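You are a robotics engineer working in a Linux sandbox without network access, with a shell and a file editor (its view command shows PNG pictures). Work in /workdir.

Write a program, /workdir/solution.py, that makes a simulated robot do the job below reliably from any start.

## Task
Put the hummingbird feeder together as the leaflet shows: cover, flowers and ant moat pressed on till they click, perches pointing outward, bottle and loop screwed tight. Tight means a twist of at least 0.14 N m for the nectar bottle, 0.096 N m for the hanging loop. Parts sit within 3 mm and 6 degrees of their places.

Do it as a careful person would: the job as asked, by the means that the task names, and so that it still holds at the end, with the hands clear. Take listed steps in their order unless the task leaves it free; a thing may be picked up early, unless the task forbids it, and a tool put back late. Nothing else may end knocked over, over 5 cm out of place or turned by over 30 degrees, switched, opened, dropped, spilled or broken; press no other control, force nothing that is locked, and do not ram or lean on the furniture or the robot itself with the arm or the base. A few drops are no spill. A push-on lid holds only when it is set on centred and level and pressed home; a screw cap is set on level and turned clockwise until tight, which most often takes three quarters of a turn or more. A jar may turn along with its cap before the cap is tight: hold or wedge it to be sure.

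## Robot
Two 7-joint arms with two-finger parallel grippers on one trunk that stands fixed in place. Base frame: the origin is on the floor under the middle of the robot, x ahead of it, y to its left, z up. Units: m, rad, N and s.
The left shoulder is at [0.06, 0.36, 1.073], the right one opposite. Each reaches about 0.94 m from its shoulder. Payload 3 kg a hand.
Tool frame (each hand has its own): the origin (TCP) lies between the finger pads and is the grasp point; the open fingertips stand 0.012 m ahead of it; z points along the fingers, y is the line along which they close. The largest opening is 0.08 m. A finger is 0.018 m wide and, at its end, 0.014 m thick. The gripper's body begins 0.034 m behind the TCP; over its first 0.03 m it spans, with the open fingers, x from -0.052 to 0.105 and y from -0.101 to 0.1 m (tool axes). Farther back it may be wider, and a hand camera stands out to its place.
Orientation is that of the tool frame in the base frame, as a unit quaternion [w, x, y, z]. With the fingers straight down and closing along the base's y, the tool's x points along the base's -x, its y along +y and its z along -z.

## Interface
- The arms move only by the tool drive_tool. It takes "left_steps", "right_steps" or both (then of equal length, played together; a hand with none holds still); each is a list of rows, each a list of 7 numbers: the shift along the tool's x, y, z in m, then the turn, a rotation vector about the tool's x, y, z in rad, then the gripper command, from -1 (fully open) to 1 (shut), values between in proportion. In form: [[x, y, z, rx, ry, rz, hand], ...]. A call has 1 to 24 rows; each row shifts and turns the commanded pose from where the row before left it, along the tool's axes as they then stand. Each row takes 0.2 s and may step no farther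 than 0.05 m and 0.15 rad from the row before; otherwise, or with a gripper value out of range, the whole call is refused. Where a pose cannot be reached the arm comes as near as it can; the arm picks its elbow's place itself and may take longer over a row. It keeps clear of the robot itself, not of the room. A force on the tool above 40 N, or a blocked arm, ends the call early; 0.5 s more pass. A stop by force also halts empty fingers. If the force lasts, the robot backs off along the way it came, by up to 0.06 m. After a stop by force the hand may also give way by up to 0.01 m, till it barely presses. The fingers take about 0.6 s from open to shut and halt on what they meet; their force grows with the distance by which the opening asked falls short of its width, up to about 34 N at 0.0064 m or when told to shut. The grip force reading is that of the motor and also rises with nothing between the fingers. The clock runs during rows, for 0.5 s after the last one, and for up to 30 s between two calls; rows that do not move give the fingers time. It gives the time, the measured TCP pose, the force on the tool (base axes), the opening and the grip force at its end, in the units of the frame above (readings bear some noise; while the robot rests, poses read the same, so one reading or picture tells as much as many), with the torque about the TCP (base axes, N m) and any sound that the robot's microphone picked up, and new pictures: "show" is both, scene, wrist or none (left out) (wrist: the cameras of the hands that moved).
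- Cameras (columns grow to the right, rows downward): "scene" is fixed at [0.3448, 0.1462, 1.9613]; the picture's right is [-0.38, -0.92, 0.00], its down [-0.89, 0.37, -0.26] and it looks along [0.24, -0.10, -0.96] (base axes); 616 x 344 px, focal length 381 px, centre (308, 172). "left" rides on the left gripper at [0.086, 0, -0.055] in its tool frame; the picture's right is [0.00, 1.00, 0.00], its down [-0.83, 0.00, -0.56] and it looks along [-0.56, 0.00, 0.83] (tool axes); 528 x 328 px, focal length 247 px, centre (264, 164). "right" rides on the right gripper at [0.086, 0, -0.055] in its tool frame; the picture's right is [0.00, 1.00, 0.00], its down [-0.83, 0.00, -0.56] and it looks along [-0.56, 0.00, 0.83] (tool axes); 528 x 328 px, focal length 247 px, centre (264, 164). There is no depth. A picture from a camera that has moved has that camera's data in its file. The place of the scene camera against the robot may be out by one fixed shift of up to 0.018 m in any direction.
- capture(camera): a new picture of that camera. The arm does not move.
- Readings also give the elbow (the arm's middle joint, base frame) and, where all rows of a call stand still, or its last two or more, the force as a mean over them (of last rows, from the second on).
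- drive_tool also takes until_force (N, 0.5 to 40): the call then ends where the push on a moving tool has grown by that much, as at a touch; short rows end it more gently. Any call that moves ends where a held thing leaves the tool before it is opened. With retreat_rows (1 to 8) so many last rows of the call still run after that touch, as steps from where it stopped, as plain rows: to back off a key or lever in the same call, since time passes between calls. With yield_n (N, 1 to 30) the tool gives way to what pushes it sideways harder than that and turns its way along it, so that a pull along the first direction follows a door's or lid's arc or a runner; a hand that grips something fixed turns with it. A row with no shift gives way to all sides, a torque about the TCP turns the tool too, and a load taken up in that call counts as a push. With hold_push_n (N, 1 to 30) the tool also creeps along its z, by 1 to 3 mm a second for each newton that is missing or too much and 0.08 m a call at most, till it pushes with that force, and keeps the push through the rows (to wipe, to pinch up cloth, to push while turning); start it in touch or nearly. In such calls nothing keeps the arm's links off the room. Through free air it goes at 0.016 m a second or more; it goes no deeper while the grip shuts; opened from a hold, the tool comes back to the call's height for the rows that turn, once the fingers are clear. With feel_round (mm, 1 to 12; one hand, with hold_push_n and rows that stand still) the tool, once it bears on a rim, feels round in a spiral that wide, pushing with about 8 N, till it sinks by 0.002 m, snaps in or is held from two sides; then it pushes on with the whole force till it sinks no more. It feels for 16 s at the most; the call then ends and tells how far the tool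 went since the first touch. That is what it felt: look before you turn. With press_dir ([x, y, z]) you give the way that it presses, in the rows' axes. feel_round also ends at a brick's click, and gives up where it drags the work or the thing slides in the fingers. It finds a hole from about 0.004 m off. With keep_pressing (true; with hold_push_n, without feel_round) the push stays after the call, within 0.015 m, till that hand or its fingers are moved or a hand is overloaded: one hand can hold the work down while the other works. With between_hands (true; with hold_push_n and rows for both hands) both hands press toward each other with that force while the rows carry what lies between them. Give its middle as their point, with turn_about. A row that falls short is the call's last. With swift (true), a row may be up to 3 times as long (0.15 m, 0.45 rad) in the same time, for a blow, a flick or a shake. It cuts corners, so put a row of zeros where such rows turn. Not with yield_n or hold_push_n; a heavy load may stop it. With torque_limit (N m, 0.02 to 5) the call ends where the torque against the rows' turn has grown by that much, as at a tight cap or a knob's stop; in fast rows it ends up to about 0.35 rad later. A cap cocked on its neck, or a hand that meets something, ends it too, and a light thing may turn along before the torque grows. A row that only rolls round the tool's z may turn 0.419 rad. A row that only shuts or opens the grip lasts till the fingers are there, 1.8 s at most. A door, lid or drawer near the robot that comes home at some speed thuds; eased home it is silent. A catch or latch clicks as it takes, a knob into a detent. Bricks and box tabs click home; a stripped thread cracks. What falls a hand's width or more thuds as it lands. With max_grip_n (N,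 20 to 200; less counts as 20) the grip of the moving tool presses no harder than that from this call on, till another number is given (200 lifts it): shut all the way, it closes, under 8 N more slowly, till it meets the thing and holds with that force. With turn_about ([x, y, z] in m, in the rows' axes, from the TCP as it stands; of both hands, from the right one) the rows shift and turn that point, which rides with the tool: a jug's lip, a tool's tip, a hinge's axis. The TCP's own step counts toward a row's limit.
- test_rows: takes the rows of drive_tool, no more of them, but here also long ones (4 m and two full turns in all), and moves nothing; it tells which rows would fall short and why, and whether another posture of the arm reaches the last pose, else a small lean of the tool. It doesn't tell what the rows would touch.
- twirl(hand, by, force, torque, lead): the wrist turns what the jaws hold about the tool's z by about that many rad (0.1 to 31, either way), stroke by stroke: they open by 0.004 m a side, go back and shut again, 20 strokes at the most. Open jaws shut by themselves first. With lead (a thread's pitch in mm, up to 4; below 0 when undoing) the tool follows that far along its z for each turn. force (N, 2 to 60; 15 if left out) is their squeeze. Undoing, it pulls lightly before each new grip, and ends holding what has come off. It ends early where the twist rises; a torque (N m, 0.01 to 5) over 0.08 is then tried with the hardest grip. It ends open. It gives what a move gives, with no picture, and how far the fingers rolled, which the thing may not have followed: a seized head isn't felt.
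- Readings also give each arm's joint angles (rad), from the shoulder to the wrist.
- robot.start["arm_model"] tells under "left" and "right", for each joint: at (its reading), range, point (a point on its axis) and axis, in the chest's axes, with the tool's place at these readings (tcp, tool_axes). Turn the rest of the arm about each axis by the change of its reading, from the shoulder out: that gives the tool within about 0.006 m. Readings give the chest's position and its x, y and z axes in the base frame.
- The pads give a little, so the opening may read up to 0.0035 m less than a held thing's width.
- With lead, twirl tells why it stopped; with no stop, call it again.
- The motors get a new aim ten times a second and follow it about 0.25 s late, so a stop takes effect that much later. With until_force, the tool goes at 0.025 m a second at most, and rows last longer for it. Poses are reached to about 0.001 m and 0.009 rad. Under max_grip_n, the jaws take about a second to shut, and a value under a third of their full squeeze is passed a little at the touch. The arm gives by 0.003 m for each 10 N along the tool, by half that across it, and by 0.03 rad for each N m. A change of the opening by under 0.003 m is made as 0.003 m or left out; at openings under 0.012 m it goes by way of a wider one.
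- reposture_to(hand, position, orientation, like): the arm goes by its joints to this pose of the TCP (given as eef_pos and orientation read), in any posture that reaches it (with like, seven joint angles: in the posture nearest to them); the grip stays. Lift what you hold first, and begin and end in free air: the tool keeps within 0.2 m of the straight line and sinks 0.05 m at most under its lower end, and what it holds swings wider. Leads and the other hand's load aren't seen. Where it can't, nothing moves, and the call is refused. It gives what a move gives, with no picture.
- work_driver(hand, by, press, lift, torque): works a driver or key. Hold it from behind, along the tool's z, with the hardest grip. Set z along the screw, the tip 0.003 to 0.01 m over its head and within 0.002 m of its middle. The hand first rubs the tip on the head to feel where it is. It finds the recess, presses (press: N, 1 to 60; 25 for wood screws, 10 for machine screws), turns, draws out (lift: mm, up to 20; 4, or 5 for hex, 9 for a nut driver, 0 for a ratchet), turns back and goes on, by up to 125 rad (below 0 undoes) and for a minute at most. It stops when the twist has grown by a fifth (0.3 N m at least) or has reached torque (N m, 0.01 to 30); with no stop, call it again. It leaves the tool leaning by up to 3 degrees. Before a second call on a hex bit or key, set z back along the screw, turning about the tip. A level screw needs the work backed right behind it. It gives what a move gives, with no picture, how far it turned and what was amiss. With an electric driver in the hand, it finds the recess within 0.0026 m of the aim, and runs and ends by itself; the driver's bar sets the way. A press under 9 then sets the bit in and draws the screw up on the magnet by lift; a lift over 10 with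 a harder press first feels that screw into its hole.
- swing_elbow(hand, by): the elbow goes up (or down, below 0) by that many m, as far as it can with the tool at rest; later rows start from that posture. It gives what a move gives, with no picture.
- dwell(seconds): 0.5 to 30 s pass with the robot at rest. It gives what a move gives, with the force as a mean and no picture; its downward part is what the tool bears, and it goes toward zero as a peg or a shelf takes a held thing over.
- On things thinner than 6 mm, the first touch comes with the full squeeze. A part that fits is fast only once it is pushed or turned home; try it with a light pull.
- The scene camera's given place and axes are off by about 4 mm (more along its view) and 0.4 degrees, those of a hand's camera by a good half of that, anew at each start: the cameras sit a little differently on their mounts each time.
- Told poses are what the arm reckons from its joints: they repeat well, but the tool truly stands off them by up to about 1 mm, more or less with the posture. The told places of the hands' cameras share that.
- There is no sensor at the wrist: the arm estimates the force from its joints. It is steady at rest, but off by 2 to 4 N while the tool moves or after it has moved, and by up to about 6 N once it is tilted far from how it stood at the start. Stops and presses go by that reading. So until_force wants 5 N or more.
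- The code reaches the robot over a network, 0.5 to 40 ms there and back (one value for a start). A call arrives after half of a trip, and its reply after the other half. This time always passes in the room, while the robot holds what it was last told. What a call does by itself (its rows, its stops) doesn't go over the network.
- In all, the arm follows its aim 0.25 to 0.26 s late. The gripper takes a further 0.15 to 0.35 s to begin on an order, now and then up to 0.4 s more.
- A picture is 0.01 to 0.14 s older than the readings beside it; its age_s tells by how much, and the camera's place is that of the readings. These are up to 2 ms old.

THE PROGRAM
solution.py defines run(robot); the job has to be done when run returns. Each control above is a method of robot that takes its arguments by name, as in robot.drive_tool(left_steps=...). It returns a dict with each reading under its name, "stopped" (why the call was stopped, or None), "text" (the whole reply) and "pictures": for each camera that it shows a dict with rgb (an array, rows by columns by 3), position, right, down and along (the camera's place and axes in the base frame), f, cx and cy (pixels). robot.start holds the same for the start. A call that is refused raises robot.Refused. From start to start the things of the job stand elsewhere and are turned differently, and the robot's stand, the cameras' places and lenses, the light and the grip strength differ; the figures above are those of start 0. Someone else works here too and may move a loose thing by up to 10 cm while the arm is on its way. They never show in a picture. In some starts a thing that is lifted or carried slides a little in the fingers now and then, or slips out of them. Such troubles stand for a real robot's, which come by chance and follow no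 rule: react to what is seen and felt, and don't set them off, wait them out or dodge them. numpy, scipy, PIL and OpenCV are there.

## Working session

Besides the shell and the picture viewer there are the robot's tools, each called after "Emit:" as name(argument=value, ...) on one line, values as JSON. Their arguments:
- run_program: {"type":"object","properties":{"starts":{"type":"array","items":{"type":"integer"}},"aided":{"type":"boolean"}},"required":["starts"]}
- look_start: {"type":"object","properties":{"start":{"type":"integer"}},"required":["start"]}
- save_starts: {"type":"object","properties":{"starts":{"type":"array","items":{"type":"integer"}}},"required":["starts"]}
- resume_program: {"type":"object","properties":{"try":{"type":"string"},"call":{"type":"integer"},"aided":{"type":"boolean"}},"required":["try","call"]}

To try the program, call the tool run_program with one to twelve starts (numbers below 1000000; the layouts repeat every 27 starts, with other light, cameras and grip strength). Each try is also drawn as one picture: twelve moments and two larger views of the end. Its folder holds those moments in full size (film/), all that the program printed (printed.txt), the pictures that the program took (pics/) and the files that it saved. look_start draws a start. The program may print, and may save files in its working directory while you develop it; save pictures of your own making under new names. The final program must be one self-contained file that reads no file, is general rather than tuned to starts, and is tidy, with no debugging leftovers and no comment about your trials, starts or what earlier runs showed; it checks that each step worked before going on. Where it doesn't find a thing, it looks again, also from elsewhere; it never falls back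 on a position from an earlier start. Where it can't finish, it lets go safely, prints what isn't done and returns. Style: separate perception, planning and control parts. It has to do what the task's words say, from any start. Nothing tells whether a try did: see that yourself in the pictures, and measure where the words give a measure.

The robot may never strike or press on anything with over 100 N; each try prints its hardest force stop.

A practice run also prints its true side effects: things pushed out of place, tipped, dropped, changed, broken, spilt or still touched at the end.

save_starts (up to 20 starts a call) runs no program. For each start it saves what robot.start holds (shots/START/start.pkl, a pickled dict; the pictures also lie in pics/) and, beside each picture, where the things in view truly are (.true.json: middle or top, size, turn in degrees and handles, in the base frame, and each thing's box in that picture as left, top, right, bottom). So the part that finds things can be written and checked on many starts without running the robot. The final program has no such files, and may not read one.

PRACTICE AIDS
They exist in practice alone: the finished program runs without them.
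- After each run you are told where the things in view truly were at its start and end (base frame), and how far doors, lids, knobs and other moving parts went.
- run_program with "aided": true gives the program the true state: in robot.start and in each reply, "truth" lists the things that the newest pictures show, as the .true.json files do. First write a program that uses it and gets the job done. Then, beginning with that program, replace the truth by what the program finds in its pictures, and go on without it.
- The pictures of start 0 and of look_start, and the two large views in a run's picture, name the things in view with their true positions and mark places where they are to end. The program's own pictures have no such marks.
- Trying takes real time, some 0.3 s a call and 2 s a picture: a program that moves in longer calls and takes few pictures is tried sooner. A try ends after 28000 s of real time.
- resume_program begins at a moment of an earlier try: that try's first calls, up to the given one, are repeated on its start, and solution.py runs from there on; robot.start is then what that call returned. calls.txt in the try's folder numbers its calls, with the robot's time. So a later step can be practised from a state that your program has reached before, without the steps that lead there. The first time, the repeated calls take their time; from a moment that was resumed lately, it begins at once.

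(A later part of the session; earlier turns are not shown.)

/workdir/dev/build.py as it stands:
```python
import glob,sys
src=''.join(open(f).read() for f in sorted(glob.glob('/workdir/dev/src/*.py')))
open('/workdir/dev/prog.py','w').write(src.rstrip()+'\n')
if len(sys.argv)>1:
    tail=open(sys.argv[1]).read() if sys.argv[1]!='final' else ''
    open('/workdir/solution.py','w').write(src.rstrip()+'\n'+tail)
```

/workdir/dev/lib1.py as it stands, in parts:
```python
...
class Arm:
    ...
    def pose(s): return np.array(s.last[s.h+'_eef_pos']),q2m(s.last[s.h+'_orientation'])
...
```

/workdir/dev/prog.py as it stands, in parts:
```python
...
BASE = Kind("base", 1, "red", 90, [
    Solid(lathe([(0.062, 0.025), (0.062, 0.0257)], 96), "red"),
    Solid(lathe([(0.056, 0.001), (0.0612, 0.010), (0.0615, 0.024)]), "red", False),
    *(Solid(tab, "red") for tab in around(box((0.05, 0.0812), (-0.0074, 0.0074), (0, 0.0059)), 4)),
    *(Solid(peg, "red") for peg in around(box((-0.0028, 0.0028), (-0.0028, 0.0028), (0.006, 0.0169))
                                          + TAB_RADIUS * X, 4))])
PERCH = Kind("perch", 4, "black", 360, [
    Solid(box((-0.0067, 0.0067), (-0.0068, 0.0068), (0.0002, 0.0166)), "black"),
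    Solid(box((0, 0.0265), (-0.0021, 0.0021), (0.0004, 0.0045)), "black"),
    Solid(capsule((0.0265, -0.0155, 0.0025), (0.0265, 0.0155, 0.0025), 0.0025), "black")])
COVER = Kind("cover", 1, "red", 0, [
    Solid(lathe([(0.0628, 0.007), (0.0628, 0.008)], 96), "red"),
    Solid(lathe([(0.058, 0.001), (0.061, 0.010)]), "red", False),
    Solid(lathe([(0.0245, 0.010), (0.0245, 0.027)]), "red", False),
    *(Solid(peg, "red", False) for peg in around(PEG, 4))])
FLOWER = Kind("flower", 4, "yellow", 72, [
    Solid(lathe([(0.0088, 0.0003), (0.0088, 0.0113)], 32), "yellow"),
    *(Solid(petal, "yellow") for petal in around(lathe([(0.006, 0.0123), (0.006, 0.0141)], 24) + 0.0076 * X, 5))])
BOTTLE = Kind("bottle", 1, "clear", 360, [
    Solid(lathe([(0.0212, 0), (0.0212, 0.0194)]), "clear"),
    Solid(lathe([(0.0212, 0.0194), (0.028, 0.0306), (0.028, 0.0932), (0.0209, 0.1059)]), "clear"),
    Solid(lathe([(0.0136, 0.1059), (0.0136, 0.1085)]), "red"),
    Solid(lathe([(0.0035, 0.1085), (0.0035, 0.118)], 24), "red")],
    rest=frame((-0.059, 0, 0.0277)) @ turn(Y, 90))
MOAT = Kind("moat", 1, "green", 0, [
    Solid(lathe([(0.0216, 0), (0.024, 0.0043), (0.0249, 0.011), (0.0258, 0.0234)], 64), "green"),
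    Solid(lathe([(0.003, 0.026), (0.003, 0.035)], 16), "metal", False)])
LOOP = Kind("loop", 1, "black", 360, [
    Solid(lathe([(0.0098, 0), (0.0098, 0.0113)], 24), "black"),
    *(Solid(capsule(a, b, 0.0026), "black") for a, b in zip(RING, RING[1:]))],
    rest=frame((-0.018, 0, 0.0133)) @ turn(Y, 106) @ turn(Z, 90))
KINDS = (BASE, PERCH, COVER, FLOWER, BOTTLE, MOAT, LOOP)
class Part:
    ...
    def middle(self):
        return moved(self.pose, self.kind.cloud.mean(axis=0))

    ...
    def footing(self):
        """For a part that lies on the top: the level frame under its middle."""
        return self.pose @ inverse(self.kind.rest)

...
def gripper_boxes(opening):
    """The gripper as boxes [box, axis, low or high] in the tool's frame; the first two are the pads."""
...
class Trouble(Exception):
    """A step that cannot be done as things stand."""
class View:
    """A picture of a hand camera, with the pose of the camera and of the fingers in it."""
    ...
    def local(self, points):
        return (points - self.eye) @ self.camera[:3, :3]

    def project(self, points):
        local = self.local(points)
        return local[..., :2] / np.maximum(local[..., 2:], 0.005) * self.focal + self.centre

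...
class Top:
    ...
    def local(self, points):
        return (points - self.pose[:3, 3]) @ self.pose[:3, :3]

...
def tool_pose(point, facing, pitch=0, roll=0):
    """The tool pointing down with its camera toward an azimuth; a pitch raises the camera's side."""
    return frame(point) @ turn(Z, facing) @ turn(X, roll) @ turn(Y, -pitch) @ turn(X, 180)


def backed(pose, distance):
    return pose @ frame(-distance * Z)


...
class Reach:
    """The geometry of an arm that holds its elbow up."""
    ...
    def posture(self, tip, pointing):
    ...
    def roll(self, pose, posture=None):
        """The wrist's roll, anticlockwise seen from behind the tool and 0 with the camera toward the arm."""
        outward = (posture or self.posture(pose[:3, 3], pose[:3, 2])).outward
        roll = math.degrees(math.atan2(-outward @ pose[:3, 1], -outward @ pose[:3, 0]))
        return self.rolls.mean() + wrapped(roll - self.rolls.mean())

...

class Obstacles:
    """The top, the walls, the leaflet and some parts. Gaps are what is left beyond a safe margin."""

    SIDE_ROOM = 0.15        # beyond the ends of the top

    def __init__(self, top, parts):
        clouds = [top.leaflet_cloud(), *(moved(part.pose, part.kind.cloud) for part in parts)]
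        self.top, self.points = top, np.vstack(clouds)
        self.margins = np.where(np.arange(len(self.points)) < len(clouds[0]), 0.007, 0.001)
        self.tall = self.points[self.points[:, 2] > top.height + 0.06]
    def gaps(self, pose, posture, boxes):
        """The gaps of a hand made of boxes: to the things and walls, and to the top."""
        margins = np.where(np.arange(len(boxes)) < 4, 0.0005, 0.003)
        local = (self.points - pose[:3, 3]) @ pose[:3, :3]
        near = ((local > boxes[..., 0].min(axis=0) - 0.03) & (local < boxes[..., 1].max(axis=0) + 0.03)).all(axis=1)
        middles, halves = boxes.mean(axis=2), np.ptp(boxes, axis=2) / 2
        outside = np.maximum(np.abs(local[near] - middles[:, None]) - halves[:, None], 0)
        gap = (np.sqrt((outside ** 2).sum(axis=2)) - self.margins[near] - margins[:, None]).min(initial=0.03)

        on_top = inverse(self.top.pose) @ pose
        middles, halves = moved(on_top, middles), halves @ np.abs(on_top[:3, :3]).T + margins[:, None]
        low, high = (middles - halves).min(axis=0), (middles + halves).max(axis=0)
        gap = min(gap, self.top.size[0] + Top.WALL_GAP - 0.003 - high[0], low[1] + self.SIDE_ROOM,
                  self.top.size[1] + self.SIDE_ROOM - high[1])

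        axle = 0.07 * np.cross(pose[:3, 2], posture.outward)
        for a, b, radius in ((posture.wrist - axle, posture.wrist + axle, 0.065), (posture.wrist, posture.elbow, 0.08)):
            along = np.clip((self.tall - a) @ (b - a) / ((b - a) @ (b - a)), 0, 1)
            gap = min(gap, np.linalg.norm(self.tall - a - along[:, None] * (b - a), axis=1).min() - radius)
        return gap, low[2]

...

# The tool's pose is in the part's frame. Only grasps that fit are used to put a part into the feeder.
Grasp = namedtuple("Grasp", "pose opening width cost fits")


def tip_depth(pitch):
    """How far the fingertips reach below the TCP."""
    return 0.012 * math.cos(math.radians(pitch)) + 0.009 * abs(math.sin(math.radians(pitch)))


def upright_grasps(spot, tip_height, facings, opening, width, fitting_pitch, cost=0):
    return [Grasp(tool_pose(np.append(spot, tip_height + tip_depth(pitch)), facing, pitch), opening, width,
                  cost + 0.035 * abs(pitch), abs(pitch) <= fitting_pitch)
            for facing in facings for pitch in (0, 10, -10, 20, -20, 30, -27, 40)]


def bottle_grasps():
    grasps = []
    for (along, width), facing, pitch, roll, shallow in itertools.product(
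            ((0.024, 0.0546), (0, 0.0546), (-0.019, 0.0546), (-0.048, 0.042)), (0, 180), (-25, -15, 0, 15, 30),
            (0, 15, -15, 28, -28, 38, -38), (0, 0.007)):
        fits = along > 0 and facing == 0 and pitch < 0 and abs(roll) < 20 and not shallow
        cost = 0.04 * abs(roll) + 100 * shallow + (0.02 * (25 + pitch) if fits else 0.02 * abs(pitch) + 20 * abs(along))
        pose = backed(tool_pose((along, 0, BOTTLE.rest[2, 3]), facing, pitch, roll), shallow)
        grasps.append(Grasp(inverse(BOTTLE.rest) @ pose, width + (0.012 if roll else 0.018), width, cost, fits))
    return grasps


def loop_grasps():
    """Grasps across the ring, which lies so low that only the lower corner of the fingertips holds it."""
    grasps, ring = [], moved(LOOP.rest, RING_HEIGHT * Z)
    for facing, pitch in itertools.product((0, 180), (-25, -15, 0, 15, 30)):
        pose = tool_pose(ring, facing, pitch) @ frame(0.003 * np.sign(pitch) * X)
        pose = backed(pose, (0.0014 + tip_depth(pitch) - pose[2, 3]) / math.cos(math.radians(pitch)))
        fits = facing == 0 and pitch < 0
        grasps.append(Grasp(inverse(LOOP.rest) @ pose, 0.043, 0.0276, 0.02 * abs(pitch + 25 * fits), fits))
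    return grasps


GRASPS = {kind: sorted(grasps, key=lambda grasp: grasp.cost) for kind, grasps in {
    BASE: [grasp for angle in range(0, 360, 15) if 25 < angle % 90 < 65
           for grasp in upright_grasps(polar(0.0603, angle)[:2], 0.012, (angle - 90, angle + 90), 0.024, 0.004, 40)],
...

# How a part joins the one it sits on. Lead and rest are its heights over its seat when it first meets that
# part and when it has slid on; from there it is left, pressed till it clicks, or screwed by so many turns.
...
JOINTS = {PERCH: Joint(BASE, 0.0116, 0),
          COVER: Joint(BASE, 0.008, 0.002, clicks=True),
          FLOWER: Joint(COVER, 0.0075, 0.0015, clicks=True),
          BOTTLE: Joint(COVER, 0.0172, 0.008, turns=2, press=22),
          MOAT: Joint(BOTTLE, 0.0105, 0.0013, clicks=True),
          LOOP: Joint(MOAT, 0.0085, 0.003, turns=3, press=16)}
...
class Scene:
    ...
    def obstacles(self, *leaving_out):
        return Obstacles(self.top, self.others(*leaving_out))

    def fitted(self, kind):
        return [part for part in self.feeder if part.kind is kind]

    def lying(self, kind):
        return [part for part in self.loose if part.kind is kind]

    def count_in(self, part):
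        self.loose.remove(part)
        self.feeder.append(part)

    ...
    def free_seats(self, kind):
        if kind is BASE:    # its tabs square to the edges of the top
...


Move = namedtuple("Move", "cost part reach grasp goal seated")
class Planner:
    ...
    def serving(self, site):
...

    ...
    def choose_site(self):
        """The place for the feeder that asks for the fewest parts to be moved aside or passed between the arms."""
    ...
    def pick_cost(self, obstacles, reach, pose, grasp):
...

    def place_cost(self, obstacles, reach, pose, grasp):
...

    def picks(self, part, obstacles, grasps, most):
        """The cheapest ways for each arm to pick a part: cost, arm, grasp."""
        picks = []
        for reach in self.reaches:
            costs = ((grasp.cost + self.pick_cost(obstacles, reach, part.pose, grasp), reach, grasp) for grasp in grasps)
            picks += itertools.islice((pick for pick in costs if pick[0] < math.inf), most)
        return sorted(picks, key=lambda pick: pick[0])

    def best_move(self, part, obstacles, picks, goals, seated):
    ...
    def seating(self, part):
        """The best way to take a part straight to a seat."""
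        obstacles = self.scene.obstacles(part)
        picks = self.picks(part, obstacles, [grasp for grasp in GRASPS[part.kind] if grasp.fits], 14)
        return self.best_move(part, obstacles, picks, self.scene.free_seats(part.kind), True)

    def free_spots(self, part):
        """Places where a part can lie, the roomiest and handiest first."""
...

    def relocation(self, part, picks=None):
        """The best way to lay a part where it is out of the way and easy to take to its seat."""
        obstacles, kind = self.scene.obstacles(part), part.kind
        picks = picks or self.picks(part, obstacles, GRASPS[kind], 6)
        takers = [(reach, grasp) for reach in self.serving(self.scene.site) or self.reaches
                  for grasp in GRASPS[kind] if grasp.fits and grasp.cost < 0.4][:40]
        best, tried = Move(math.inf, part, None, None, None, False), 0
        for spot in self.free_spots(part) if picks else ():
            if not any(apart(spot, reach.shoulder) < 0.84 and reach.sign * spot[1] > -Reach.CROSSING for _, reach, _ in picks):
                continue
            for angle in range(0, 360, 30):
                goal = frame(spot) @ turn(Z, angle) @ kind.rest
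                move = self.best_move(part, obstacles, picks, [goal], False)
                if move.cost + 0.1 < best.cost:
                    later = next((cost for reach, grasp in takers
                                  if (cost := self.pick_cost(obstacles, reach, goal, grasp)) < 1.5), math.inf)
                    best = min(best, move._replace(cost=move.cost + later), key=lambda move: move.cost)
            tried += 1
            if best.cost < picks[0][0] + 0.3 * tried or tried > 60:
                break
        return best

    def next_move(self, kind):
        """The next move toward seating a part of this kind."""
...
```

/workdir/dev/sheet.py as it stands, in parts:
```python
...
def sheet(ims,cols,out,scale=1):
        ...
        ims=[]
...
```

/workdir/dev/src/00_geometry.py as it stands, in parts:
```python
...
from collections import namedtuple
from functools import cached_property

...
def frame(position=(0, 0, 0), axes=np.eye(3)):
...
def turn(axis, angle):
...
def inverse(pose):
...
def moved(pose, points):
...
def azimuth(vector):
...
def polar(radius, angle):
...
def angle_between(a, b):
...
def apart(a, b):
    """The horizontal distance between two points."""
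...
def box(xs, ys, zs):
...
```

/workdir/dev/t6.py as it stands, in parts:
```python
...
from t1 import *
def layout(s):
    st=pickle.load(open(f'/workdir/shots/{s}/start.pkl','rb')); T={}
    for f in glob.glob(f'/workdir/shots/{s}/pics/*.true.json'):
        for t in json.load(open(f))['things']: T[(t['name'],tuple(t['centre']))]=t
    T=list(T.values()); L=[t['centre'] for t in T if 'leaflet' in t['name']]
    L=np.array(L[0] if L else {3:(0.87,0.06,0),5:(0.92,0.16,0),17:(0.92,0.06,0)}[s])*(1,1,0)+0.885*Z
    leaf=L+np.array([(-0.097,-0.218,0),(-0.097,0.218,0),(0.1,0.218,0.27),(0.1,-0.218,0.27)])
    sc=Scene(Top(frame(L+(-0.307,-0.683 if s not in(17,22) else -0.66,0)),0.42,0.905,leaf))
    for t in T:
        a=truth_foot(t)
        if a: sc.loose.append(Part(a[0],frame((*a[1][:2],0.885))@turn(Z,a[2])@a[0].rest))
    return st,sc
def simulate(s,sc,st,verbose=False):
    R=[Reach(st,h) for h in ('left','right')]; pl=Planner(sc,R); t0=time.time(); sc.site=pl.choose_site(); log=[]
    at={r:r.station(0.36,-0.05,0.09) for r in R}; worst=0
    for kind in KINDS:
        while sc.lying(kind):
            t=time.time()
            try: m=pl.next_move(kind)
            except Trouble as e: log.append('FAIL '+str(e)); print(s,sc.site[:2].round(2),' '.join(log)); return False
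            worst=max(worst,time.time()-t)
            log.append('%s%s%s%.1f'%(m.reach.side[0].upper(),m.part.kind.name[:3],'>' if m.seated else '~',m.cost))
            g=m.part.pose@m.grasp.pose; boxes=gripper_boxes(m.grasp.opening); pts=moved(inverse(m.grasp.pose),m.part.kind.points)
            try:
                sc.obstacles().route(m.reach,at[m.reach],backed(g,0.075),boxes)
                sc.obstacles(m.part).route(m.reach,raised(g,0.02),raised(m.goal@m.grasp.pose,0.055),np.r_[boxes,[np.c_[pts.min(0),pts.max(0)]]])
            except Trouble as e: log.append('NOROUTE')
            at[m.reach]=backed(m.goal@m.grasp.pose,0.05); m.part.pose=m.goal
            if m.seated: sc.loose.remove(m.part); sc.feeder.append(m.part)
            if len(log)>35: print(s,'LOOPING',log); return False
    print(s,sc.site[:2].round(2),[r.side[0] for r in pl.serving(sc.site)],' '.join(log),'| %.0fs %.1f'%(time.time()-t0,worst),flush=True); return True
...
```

```bash
cd /workdir/dev && cat > t7.py <<'E'
from t6 import *
def why(ob,reach,pose,opening):
    po=reach.posture(pose[:3,3],pose[:3,2]); g=ob.gaps(pose,po,gripper_boxes(opening))
    return 'st%.3f b%.0f tw%.0f r%.0f gap%.4f fl%.4f'%(po.stretch,po.bend,po.twist,reach.roll(pose),*g)
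for s,site in ((9,(0.6,-0.06)),(2,(0.66,0.02)),(11,(0.7,0.0)),(17,(0.72,-0.39))):
    st,sc=layout(s); R=[Reach(st,h) for h in ('left','right')]; pl=Planner(sc,R)
    pl.works_out=lambda site:True; sc.site=pl.choose_site()
    try:
        for kind in KINDS:
            while sc.lying(kind):
                m=pl.next_move(kind); m.part.pose=m.goal
                if m.seated: sc.count_in(m.part)
    except Trouble as e:
        p=sc.lying(kind)[0]; ob=sc.obstacles(p); print(s,e,sc.site.round(3),'at',p.middle.round(3),'picks',[(round(c,1),r.side) for c,r,g in pl.picks(p,ob,GRASPS[kind],3)],'spots',len(pl.free_spots(p)))
        if kind is PERCH:
            for r in R:
                for g in GRASPS[kind][:6]: print('   seat',sc.free_seats(kind)[0][:2,3].round(3),r.side,why(ob,r,sc.free_seats(kind)[0]@g.pose,g.opening))
        else:
            L=sorted(GRASPS[kind],key=lambda g:R[1].posture((p.pose@g.pose)[:3,3],(p.pose@g.pose)[:3,2]).stretch)[:8]
            for g in L: print('   ',round(azimuth((p.pose@g.pose)[:3,0])),round(angle_between((p.pose@g.pose)[:3,2],-Z)),why(ob,R[1],p.pose@g.pose,g.opening))
E
OMP_NUM_THREADS=1 python t7.py
```

```text
9 no arm can get the perch to its place [ 0.603 -0.063  0.885] at [ 0.845 -0.146  0.891] picks [] spots 252
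   seat [ 0.603 -0.137] left st0.650 b58 tw0 r133 gap0.0042 fl0.0080
   seat [ 0.603 -0.137] left st0.650 b58 tw0 r-47 gap0.0042 fl0.0080
   seat [ 0.603 -0.137] left st0.627 b48 tw10 r125 gap0.0034 fl0.0080
   seat [ 0.603 -0.137] left st0.676 b71 tw8 r-223 gap0.0040 fl0.0080
   seat [ 0.603 -0.137] left st0.676 b71 tw8 r-43 gap0.0040 fl0.0080
   seat [ 0.603 -0.137] left st0.627 b48 tw10 r-55 gap0.0034 fl0.0080
   seat [ 0.603 -0.137] right st0.500 b42 tw0 r68 gap0.0042 fl0.0080
   seat [ 0.603 -0.137] right st0.500 b42 tw0 r-112 gap0.0042 fl0.0080
   seat [ 0.603 -0.137] right st0.516 b49 tw12 r57 gap0.0034 fl0.0080
   seat [ 0.603 -0.137] right st0.489 b38 tw15 r81 gap0.0040 fl0.0080
   seat [ 0.603 -0.137] right st0.489 b38 tw15 r-99 gap0.0040 fl0.0080
   seat [ 0.603 -0.137] right st0.516 b49 tw12 r-123 gap0.0034 fl0.0080
2 no arm can get the moat to its place [0.656 0.016 0.885] at [ 0.942 -0.218  0.896] picks [] spots 615
    6 40 st0.696 b19 tw6 r172 gap-0.0042 fl0.0055
    36 40 st0.708 b33 tw34 r-128 gap-0.0047 fl0.0055
    -24 40 st0.713 b39 tw36 r122 gap-0.0044 fl0.0055
    6 30 st0.715 b39 tw3 r175 gap-0.0210 fl0.0055
    -174 27 st0.722 b49 tw2 r-4 gap0.0209 fl0.0055
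    36 30 st0.724 b51 tw18 r217 gap-0.0153 fl0.0055
    -24 30 st0.729 b53 tw21 r135 gap-0.0199 fl0.0055
    -144 27 st0.730 b54 tw16 r36 gap-0.0120 fl0.0055
11 no arm can get the loop to its place [ 0.703 -0.003  0.885] at [ 0.907 -0.325  0.894] picks [] spots 781
    -77 30 st0.748 b78 tw31 r88 gap0.0300 fl0.0009
    103 25 st0.749 b78 tw25 r-89 gap0.0300 fl0.0009
    -77 15 st0.754 b78 tw15 r95 gap0.0279 fl0.0009
    103 15 st0.754 b78 tw15 r-85 gap0.0279 fl0.0009
    -77 0 st0.762 b80 tw0 r101 gap0.0240 fl0.0009
    103 0 st0.762 b80 tw0 r-79 gap0.0240 fl0.0009
    -77 15 st0.775 b84 tw15 r107 gap0.0182 fl0.0009
    103 15 st0.775 b84 tw15 r-73 gap0.0182 fl0.0009
17 no arm can get the loop to its place [ 0.723 -0.39   0.885] at [ 0.938 -0.181  0.894] picks [] spots 684
    106 25 st0.806 b80 tw25 r-95 gap-0.0100 fl0.0009
    -74 30 st0.806 b81 tw30 r83 gap-0.0100 fl0.0009
    -74 15 st0.806 b80 tw15 r89 gap-0.0100 fl0.0009
    106 15 st0.806 b80 tw15 r-91 gap-0.0100 fl0.0009
    -74 0 st0.809 b80 tw0 r95 gap-0.0100 fl0.0009
    106 0 st0.809 b80 tw0 r-85 gap-0.0100 fl0.0009
    -74 15 st0.816 b83 tw15 r101 gap-0.0148 fl0.0009
    106 15 st0.816 b83 tw15 r-79 gap-0.0148 fl0.0009
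```

```bash
cd /workdir && python - <<'E'
f='dev/src/30_planning.py'; s=open(f).read()
a=s.index("# The tool's pose is in the part's frame."); b=s.index("# How a part joins the one")
s=s[:a]+'''# The tool's pose is in the part's frame. Only grasps that fit are used to put a part into the feeder.
Grasp = namedtuple("Grasp", "pose opening width cost fits")

# Where a part is gripped as it lies: the point between the pads, the azimuths of the camera, the width there,
# and the least height of the fingertips. A low point is held by the pads' lower corner, so far off their middle.
Hold = namedtuple("Hold", "point facings width tip_height rolls fitting_pitches cost corner",
                  defaults=[(0,), (), 0, 0])
PITCHES, SLIGHT_PITCHES = (0, 10, -10, 20, -20, 30, -27, 38, -33, 46), (0, 10, -10, 20, -20)
ROUND_ROLLS = (0, 15, -15, 28, -28, 38, -38)
HOLDS = {
    BASE: [Hold(polar(0.0603, angle) + 0.021 * Z, (angle - 90, angle + 90), 0.004, 0.012, (0,), PITCHES)
           for angle in range(0, 360, 15) if 25 < angle % 90 < 65],
    PERCH: [Hold((0.001, 0, 0.012), (0, 180), 0.0138, 0.0025, (0, 14, -14), SLIGHT_PITCHES),
            Hold((0, 0, 0.013), (90, 270), 0.0138, 0.0062, (0, 12, -12), cost=1)],
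    COVER: [Hold(0.021 * Z, range(45, 360, 90), 0.0489, 0.014, (0,), SLIGHT_PITCHES)],
    FLOWER: [Hold(0.0132 * Z, range(18, 360, 36), 0.0258, 0.0035, (0,), SLIGHT_PITCHES)],
    BOTTLE: [Hold((0.024, 0, 0.0277), (0,), 0.0546, 0.003, ROUND_ROLLS, (-27, -20, -10)),
             Hold((0.024, 0, 0.0277), (180,), 0.0546, 0.003, ROUND_ROLLS, cost=0.5),
             Hold((0, 0, 0.0277), (0, 180), 0.0546, 0.003, ROUND_ROLLS),
             Hold((-0.019, 0, 0.0277), (0, 180), 0.0546, 0.003, ROUND_ROLLS, cost=0.4),
             Hold((-0.048, 0, 0.0277), (0, 180), 0.042, 0.003, ROUND_ROLLS, cost=1)],
    MOAT: [Hold(0.02 * Z, range(0, 360, 20), 0.0513, 0.006, (0,), SLIGHT_PITCHES)],
    LOOP: [Hold((0.0062, 0, 0.0064), (0,), 0.0276, 0.0014, (0,), (-20,), corner=0.003),
           Hold((0.0062, 0, 0.0064), (180,), 0.0276, 0.0014, corner=0.003),
           Hold((-0.0005, 0, 0.0038), (90, 270), 0.04, 0.001, cost=2, corner=0.006)]}


@cache
def grasps(kind):
    """All grasps of a kind, the cheapest first, each as deep as the top and the part itself allow."""
    found, cloud = [], moved(kind.rest, kind.cloud)
    for hold in HOLDS[kind]:
        for facing, pitch, roll in itertools.product(hold.facings, PITCHES, hold.rolls):
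            opening = hold.width + (0.011 if roll else 0.015)
            boxes = gripper_boxes(opening)
            pose = tool_pose(hold.point, facing, pitch, roll) @ frame(hold.corner * np.sign(pitch) * X)
            lows = box_bounds(pose, boxes)[0][:, 2]
            back = max((max(hold.tip_height - lows[:2].min(), 0.0045 - lows[2:].min())) / -pose[2, 2], -0.002)
            while back < 0.0105 and box_distances(moved(inverse(backed(pose, back)), cloud), boxes[4:7]).min() < 0.002:
                back += 0.002
            if back < 0.0105:
                fits = pitch in hold.fitting_pitches and abs(roll) <= 15 * (kind is BOTTLE)
                cost = hold.cost + 0.03 * abs(pitch + 20 * (fits and kind in (BOTTLE, LOOP))) + 0.05 * abs(roll)
                found.append(Grasp(inverse(kind.rest) @ backed(pose, back), opening, hold.width, cost, fits))
    return sorted(found, key=lambda grasp: grasp.cost)


'''+s[b:]
a=s.index("        middles, halves = boxes.mean(axis=2)"); b=s.index("        gap = min(gap, self.top.size[0]")
s=s[:a]+'''        gap = (box_distances(local[near], boxes) - self.margins[near] - margins[:, None]).min(initial=0.03)

        low, high = box_bounds(inverse(self.top.pose) @ pose, boxes)
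        low, high = (low - margins[:, None]).min(axis=0), (high + margins[:, None]).max(axis=0)
'''+s[b:]
s=s.replace("Top.WALL_GAP - 0.003 - high[0]","Top.WALL_GAP - 0.002 - high[0]")
s=s.replace('''class Obstacles:
''','''def box_distances(points, boxes):
    """The distance of each point from each box."""
    outside = np.abs(points - boxes.mean(axis=2)[:, None]) - np.ptp(boxes, axis=2)[:, None] / 2
    return np.sqrt((np.maximum(outside, 0) ** 2).sum(axis=2))


def box_bounds(pose, boxes):
    """The lowest and the highest coordinates of each box that rides with a pose."""
    middles, halves = moved(pose, boxes.mean(axis=2)), np.ptp(boxes, axis=2) / 2 @ np.abs(pose[:3, :3]).T
    return middles - halves, middles + halves


class Obstacles:
''')
s=s.replace("GRASPS[part.kind]","grasps(part.kind)").replace("GRASPS[kind]","grasps(kind)")
s=s.replace("def picks(self, part, obstacles, grasps, most):","def picks(self, part, obstacles, choice, most):").replace("reach, grasp) for grasp in grasps)\n","reach, grasp) for grasp in choice)\n")
a=s.index("    def relocation(self, part, picks=None):")
s=s[:a]+'''    def takers(self, part, obstacles):
        """The arms and easy grasps that can bring a part to a free seat, as far as that can be told yet."""
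        reaches = self.serving(self.scene.site) or self.reaches
        takers = [(reach, grasp) for grasp in grasps(part.kind) for reach in reaches if grasp.fits and grasp.cost < 0.7]
        if part.kind is not BASE and self.scene.fitted(JOINTS[part.kind].onto):
            goals = self.scene.free_seats(part.kind)
            takers = ((reach, grasp) for reach, grasp in takers
                      if any(self.place_cost(obstacles, reach, goal, grasp) < math.inf for goal in goals))
        return list(itertools.islice(takers, 24))

    def relocation(self, part, away_from=()):
        """The best way to lay a part where it is out of the way and easy to take to its seat."""
        obstacles, kind = self.scene.obstacles(part), part.kind
        picks, takers = self.picks(part, obstacles, grasps(kind), 6), self.takers(part, obstacles)
        best, tried = Move(math.inf, part, None, None, None, False), 0
        for spot in self.free_spots(part) if picks and takers else ():
            if any(apart(spot, other.middle) < kind.radius + 0.12 for other in away_from) or not any(
                    apart(spot, reach.shoulder) < 0.84 and reach.sign * spot[1] > -Reach.CROSSING for _, reach, _ in picks):
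                continue
            for angle in range(0, 360, 30):
                goal = frame(spot) @ turn(Z, angle) @ kind.rest
                move = self.best_move(part, obstacles, picks, [goal], False)
                if move.cost + 0.1 < best.cost:
                    later = next((cost for reach, grasp in takers
                                  if (cost := self.pick_cost(obstacles, reach, goal, grasp)) < 1.5), math.inf)
                    best = min(best, move._replace(cost=move.cost + later), key=lambda move: move.cost)
            tried += 1
            if best.cost < picks[0][0] + 0.3 * tried or tried > 60:
                break
        return best

    def moves(self, kind):
        """Moves toward seating a part of this kind, from the most direct on; some may be impossible."""
        crowding = self.crowding(self.scene.site, -0.003 if self.scene.feeder else 0.004)
        parts = crowding or self.scene.lying(kind)
        if not crowding:
            yield min(map(self.seating, parts), key=lambda move: move.cost)
        yield from map(self.relocation, parts)
        for part in parts:
            for other in sorted(self.scene.loose, key=lambda other: apart(other.middle, part.middle)):
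                if other is not part and apart(other.middle, part.middle) < other.kind.radius + 0.14 and self.picks(
                        part, self.scene.obstacles(part, other), grasps(part.kind), 1):
                    yield self.relocation(other, away_from=[part])

    def next_move(self, kind):
        for move in self.moves(kind):
            if move.cost < math.inf:
                return move
        raise Trouble(f"no arm can get the {kind.name} to its place")


'''
open(f,'w').write(s)
f='dev/src/00_geometry.py'; s=open(f).read()
s=s.replace("from functools import cached_property","from functools import cache, cached_property")
open(f,'w').write(s)
f='dev/t6.py'; s=open(f).read()
s=s.replace("sc.site=pl.choose_site(); log=[]","pl.works_out=(lambda site:True) if QUICK else pl.works_out; sc.site=pl.choose_site(); log=[]").replace("def layout(s):","import os; QUICK=os.environ.get('Q')\ndef layout(s):")
open(f,'w').write(s)
E
python dev/build.py; cd dev; export OMP_NUM_THREADS=1 OPENBLAS_NUM_THREADS=1 Q=1; python -c "
from prog import *
import time;t=time.time()
for k in KINDS: print(k.name,len(grasps(k)),sum(g.fits for g in grasps(k)))
print(time.time()-t)
for k in (LOOP,BOTTLE,PERCH,FLOWER,MOAT,COVER,BASE):
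  g=[g for g in grasps(k) if g.fits][0]; print(k.name,(k.rest@g.pose)[:3,3].round(4),g.pose[:3,3].round(4),angle_between(g.pose[:3,2],-Z))
"; (timeout 560 python t6.py 2 5 9 10 11 13 8 4 > o1.txt 2>&1 &  timeout 560 python t6.py 17 18 19 22 26 3 0 > o2.txt 2>&1; wait); cat o1.txt o2.txt
```

```text
base 240 240
perch 46 10
cover 36 20
flower 90 50
bottle 252 9
moat 180 90
loop 30 1
0.43344783782958984
loop [0.0064 0.     0.0158] [0.     0.0091 0.0228] 86.0
bottle [ 0.0233 -0.      0.0258] [ 0.0019 -0.      0.0823] 70.0
perch [0.001  0.     0.0145] [0.001  0.     0.0145] 0.0
flower [-0.      0.      0.0155] [-0.      0.      0.0155] 0.0
moat [ 0.    -0.     0.018] [ 0.    -0.     0.018] 0.0
cover [-0.     0.     0.026] [-0.     0.     0.026] 0.0
base [0.0522 0.0301 0.024 ] [0.0522 0.0301 0.024 ] 0.0
2 [0.66 0.02] ['l', 'r'] Rcov~0.0 Rbas>0.0 Lper>0.6 Rper>0.6 Lper>0.6 Lper>0.6 Rcov>0.0 Lflo>0.7 Lflo>0.7 Rflo>0.9 Lflo>1.0 Rbot~0.5 Rbot>0.0 Rmoa~1.6 Rmoa>0.0 Rloo>1.3 | 8s 2.4
5 [ 0.72 -0.3 ] Rbas>0.0 Rper>1.8 Lper~0.0 Rper>0.6 Lper~0.7 Rper>0.6 Lper~0.0 Rper>0.6 Rcov>0.0 Rflo>0.8 Rflo>0.9 Rflo>1.3 Lflo~0.0 Rflo>0.7 Rbot~0.6 Rbot>0.0 Rmoa>0.0 NOROUTE FAIL no arm can get the loop to its place
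9 [ 0.6  -0.06] Rcov~0.0 Rbas>0.0 Lper>0.6 Lper>0.6 Lper~0.9 Rper>0.8 FAIL no arm can get the perch to its place
10 [ 0.65 -0.01] Rcov~0.0 Rbas>0.0 Lper>0.6 Lper~0.7 Lper>0.6 Rper~1.0 Rper>0.6 FAIL no arm can get the perch to its place
11 [ 0.7 -0. ] ['l', 'r'] Rper~1.1 Rcov~0.5 Rbas>0.0 Lper>0.6 Rper>0.6 Lper>1.0 Lper>1.3 Rcov>0.3 Lflo>0.7 Lflo>0.9 Lflo>1.0 Lflo>1.6 Rbot~3.7 Rbot>0.0 Rmoa>0.8 Rloo~3.0 Rloo>0.0 | 8s 2.2
13 [ 0.68 -0.41] ['r'] Rmoa~0.0 Rbas>0.0 Rper>1.0 Rper>1.1 Rper>2.3 Lper~0.6 Rper>1.4 Rcov>0.0 Rflo>0.7 Rflo>0.7 Rflo>1.0 Rflo>1.7 Rbot~2.2 Rbot>0.0 Rmoa>0.0 Rloo~1.2 Rloo>0.2 | 9s 3.0
8 [ 0.57 -0.09] ['l', 'r'] Rcov~0.0 Rmoa~0.0 Rbas>0.0 Lper>0.6 Lper>0.7 Lper>2.5 Lper~1.0 Lper>1.0 Rcov>0.0 Lflo>0.8 Lflo>0.8 Lflo>1.0 Lflo>1.3 Rbot~2.9 Rbot>0.3 Rmoa>0.0 Rloo>0.2 | 9s 3.4
4 [ 0.7  -0.01] ['l', 'r'] Rcov~0.4 Rmoa~0.0 Rbas>1.3 Lper>0.6 Lper>1.0 Lper>1.3 Lper~0.7 Lper>1.4 Rcov>0.0 Lflo>0.7 Lflo>0.9 Lflo>0.9 Lflo>1.0 Rbot~0.3 Rbot>0.0 Rmoa>0.0 Rloo~0.5 Rloo>0.0 | 9s 2.7
17 [ 0.72 -0.39] Rbas>0.0 Rper>0.6 Rper~1.0 Rper>0.6 Lper~0.4 Rper>1.4 Lper~0.4 Rper>1.9 Rcov>0.0 Rflo>0.8 Rflo>1.3 Lflo~0.0 Rflo>0.7 Lflo~0.0 Rflo>0.9 Rbot>0.5 Rmoa>0.0 FAIL no arm can get the loop to its place
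18 [ 0.56 -0.09] Rcov~1.0 Rbas>0.0 Lper>0.6 Rper>0.7 Lper>1.4 FAIL no arm can get the perch to its place
19 [ 0.57 -0.5 ] ['r'] Rbas>0.0 Rper>0.6 Rper>0.6 Rper>0.9 Lper~1.0 Rper>1.7 Rcov>0.0 Rflo>0.7 Rflo>0.8 Rflo>1.1 Lflo~0.3 Rflo>1.2 Rbot>0.0 Rmoa>0.0 Rloo~0.2 Rloo>0.0 | 9s 2.5
22 [ 0.62 -0.07] ['l', 'r'] Lcov~0.0 Rbas>0.0 Lper>0.6 Lper>0.7 Rper~1.0 Rper>0.6 Lper~0.8 Lper>0.9 Lcov>0.1 Lflo>0.8 Lflo>0.8 Lflo>1.0 Lflo>1.2 Rbot~0.3 Rbot>0.0 Rmoa>0.0 Rloo~0.0 Rloo>0.0 | 9s 3.3
26 [0.65 0.08] ['l', 'r'] Lper~0.0 Rcov~0.0 Rbas>0.0 Lper>0.6 Lper>0.6 Lper>1.1 Rper~3.3 Rper>1.3 Rcov>0.1 Lflo>0.7 Lflo>0.7 Lflo>0.9 Lflo>1.1 Rbot>0.1 Rmoa>0.3 Rloo~0.0 Rloo>0.1 | 12s 4.2
3 [ 0.65 -0.06] ['l', 'r'] Rcov~0.0 Rflo~0.0 Rflo~0.0 Rbas>0.1 Rper>0.6 Lper>0.6 Lper>1.1 Rper>2.2 Rcov>0.0 Rflo>0.7 Rflo>0.7 Lflo>1.0 Lflo>1.0 Rbot>0.5 Rmoa>0.0 Rloo~0.0 Rloo>0.0 | 11s 3.6
0 [ 0.65 -0.07] ['l', 'r'] Rcov~0.0 Rbas>0.0 Lper>0.6 Lper>0.7 Lper>1.3 Lper>1.5 Rcov>0.0 Lflo>0.7 Lflo>0.9 Lflo>1.0 Rflo>1.1 Rbot>1.7 Rmoa>0.6 Rloo>0.4 | 7s 2.2
```

```bash
cd /workdir/dev && python - <<'E'
import cv2,glob
from sheet import sheet
ims=[cv2.resize(cv2.imread(glob.glob(f'/workdir/shots/{s}/pics/*scene.png')[0])[...,::-1],None,fx=1.25,fy=1.25,interpolation=cv2.INTER_CUBIC) for s in (9,10,18,17)]
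sheet(ims,2,'/workdir/dev/a.png',1)
E
cat > t7.py <<'E'
from t6 import *
def why(ob,reach,pose,opening):
    po=reach.posture(pose[:3,3],pose[:3,2]); g=ob.gaps(pose,po,gripper_boxes(opening))
    return 'st%.3f b%.0f tw%.0f r%.0f gap%.4f fl%.4f'%(po.stretch,po.bend,po.twist,reach.roll(pose),*g)
for s,kind,at in ((9,PERCH,(0.84,-0.15)),(10,PERCH,(0.86,-0.09)),(18,PERCH,(0.74,-0.1)),(5,LOOP,(1,0)),(17,LOOP,(1,0))):
    st,sc=layout(s); R=[Reach(st,h) for h in ('left','right')]; pl=Planner(sc,R)
    p=min(sc.lying(kind),key=lambda p:apart(p.middle,at)); ob=Obstacles(sc.top,[]); print(s,p.footing[:2,3].round(3),round(azimuth(p.footing[:3,0])),'leaf',sc.top.leaflet[0,:2],'alone',len(pl.picks(p,ob,grasps(kind),9)))
    def bad(g):
        t=p.pose@g.pose; po=R[1].posture(t[:3,3],t[:3,2]); return max(po.stretch-0.712,-ob.gaps(t,po,gripper_boxes(g.opening))[0])
    for g in sorted(grasps(kind),key=bad)[:3]: print('   ',round(azimuth((p.pose@g.pose)[:3,0])),round(angle_between((p.pose@g.pose)[:3,2],-Z)),why(ob,R[1],p.pose@g.pose,g.opening))
E
OMP_NUM_THREADS=1 python t7.py
```

```text
9 [ 0.856 -0.145] -176 leaf [ 0.723 -0.058] alone 0
    -178 17 st0.692 b54 tw15 r-2 gap-0.0096 fl0.0020
    -176 10 st0.701 b58 tw2 r-13 gap-0.0100 fl0.0020
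    -176 20 st0.670 b39 tw6 r-16 gap-0.0100 fl0.0020
10 [ 0.852 -0.078] -57 leaf [ 0.771 -0.054] alone 0
    -57 14 st0.705 b55 tw4 r106 gap-0.0100 fl0.0020
    123 14 st0.705 b55 tw4 r-74 gap-0.0100 fl0.0020
    -59 17 st0.698 b50 tw9 r96 gap-0.0100 fl0.0020
18 [ 0.746 -0.088] -105 leaf [ 0.673 -0.058] alone 0
    -105 27 st0.605 b40 tw37 r84 gap-0.0066 fl0.0020
    -105 0 st0.650 b58 tw0 r53 gap-0.0100 fl0.0020
    75 0 st0.650 b58 tw0 r-127 gap-0.0100 fl0.0020
5 [ 0.941 -0.261] -173 leaf [ 0.823 -0.058] alone 3
    7 38 st0.683 b18 tw1 r182 gap0.0300 fl0.0009
    7 30 st0.700 b33 tw1 r181 gap0.0300 fl0.0009
    -173 27 st0.707 b39 tw0 r1 gap0.0300 fl0.0009
17 [ 0.939 -0.185] -74 leaf [ 0.823 -0.158] alone 0
    16 30 st0.718 b42 tw4 r187 gap-0.0100 fl0.0005
    -164 27 st0.725 b49 tw3 r6 gap-0.0100 fl0.0005
    -164 20 st0.745 b57 tw2 r6 gap-0.0100 fl0.0005
```

View /workdir/dev/a.png

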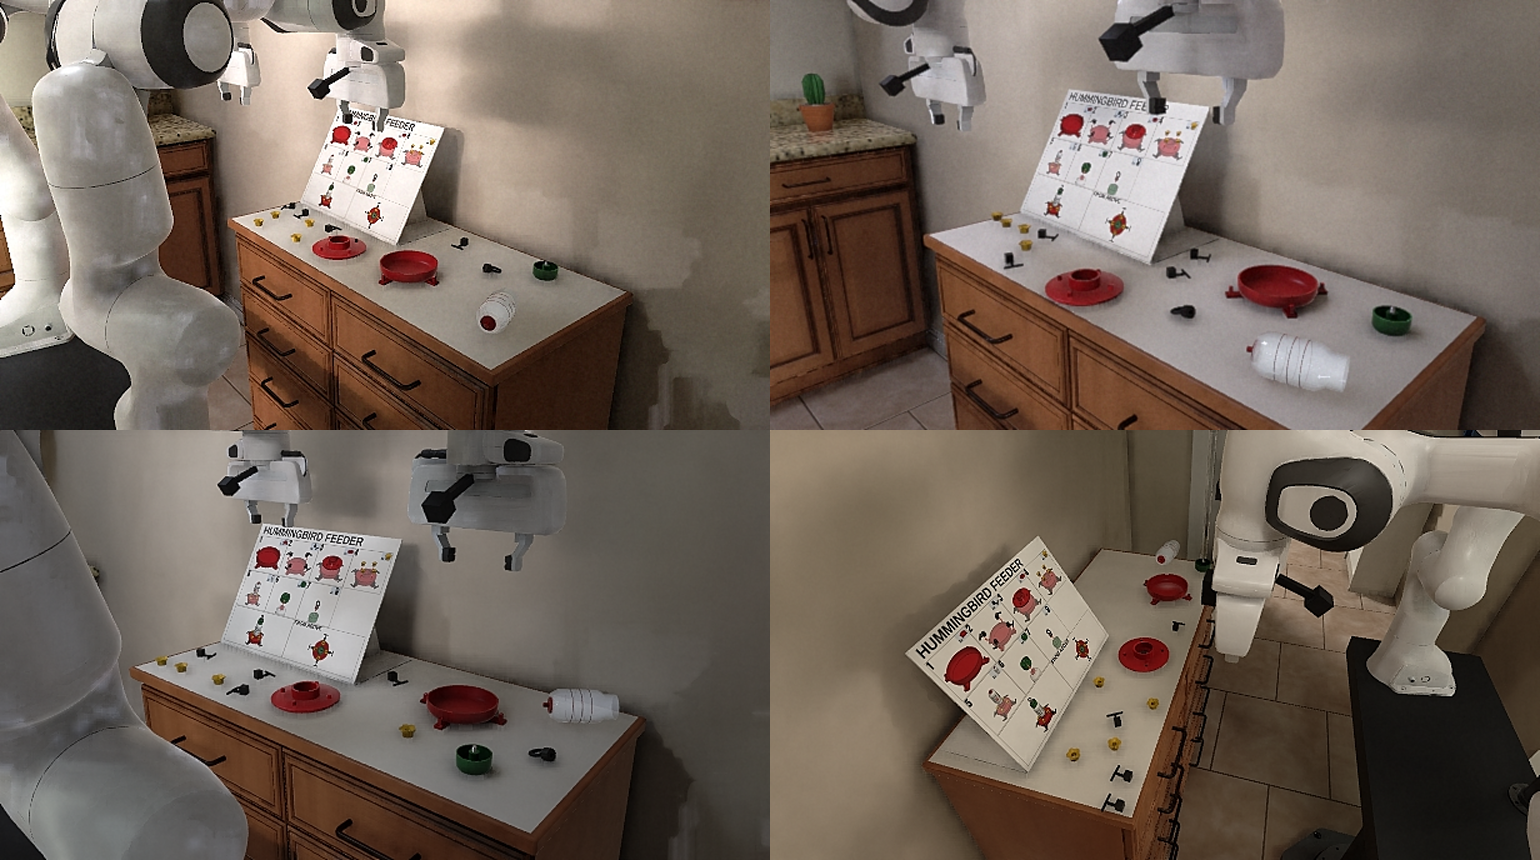

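```bash
cd /workdir/dev && cat > t8.py <<'E'
from t6 import *
from sheet import sheet
ims=[]
for s in (10,18,6,12,17,5):
    st,sc=layout(s); p=st['pictures']['scene']; v=View(p['rgb'],p['f'],(p['cx'],p['cy']),frame(p['position'],np.c_[p['right'],p['down'],p['along']]),[])
    L=sc.top.leaflet[:2].mean(0); c=v.project(L+(0.1,-0.17,0.08)); k=5; lo=(c-45).astype(int)
    im=cv2.warpAffine(v.rgb,np.array([[k,0,-lo[0]*k+2],[0,k,-lo[1]*k+2]],np.float32),(450,450),flags=cv2.INTER_CUBIC)
    for x in (0,0.1,0.15,0.2):
        for y in (-0.21,-0.16,-0.11):
            q=((v.project(L+(x,y,0))-lo)*k+2).round().astype(int); cv2.circle(im,tuple(map(int,q)),2,(0,0,255) if y>-0.2 else (255,0,255),-1)
    for z in (0.1,0.18,0.265):
        q=((v.project(L+(z*0.728,-0.21,z))-lo)*k+2).round().astype(int); cv2.circle(im,tuple(map(int,q)),2,(0,200,0),-1)
    ims.append(im)
sheet(ims,3,'/workdir/dev/a.png',1)
E
python t8.py
```

```text
(no output)
```

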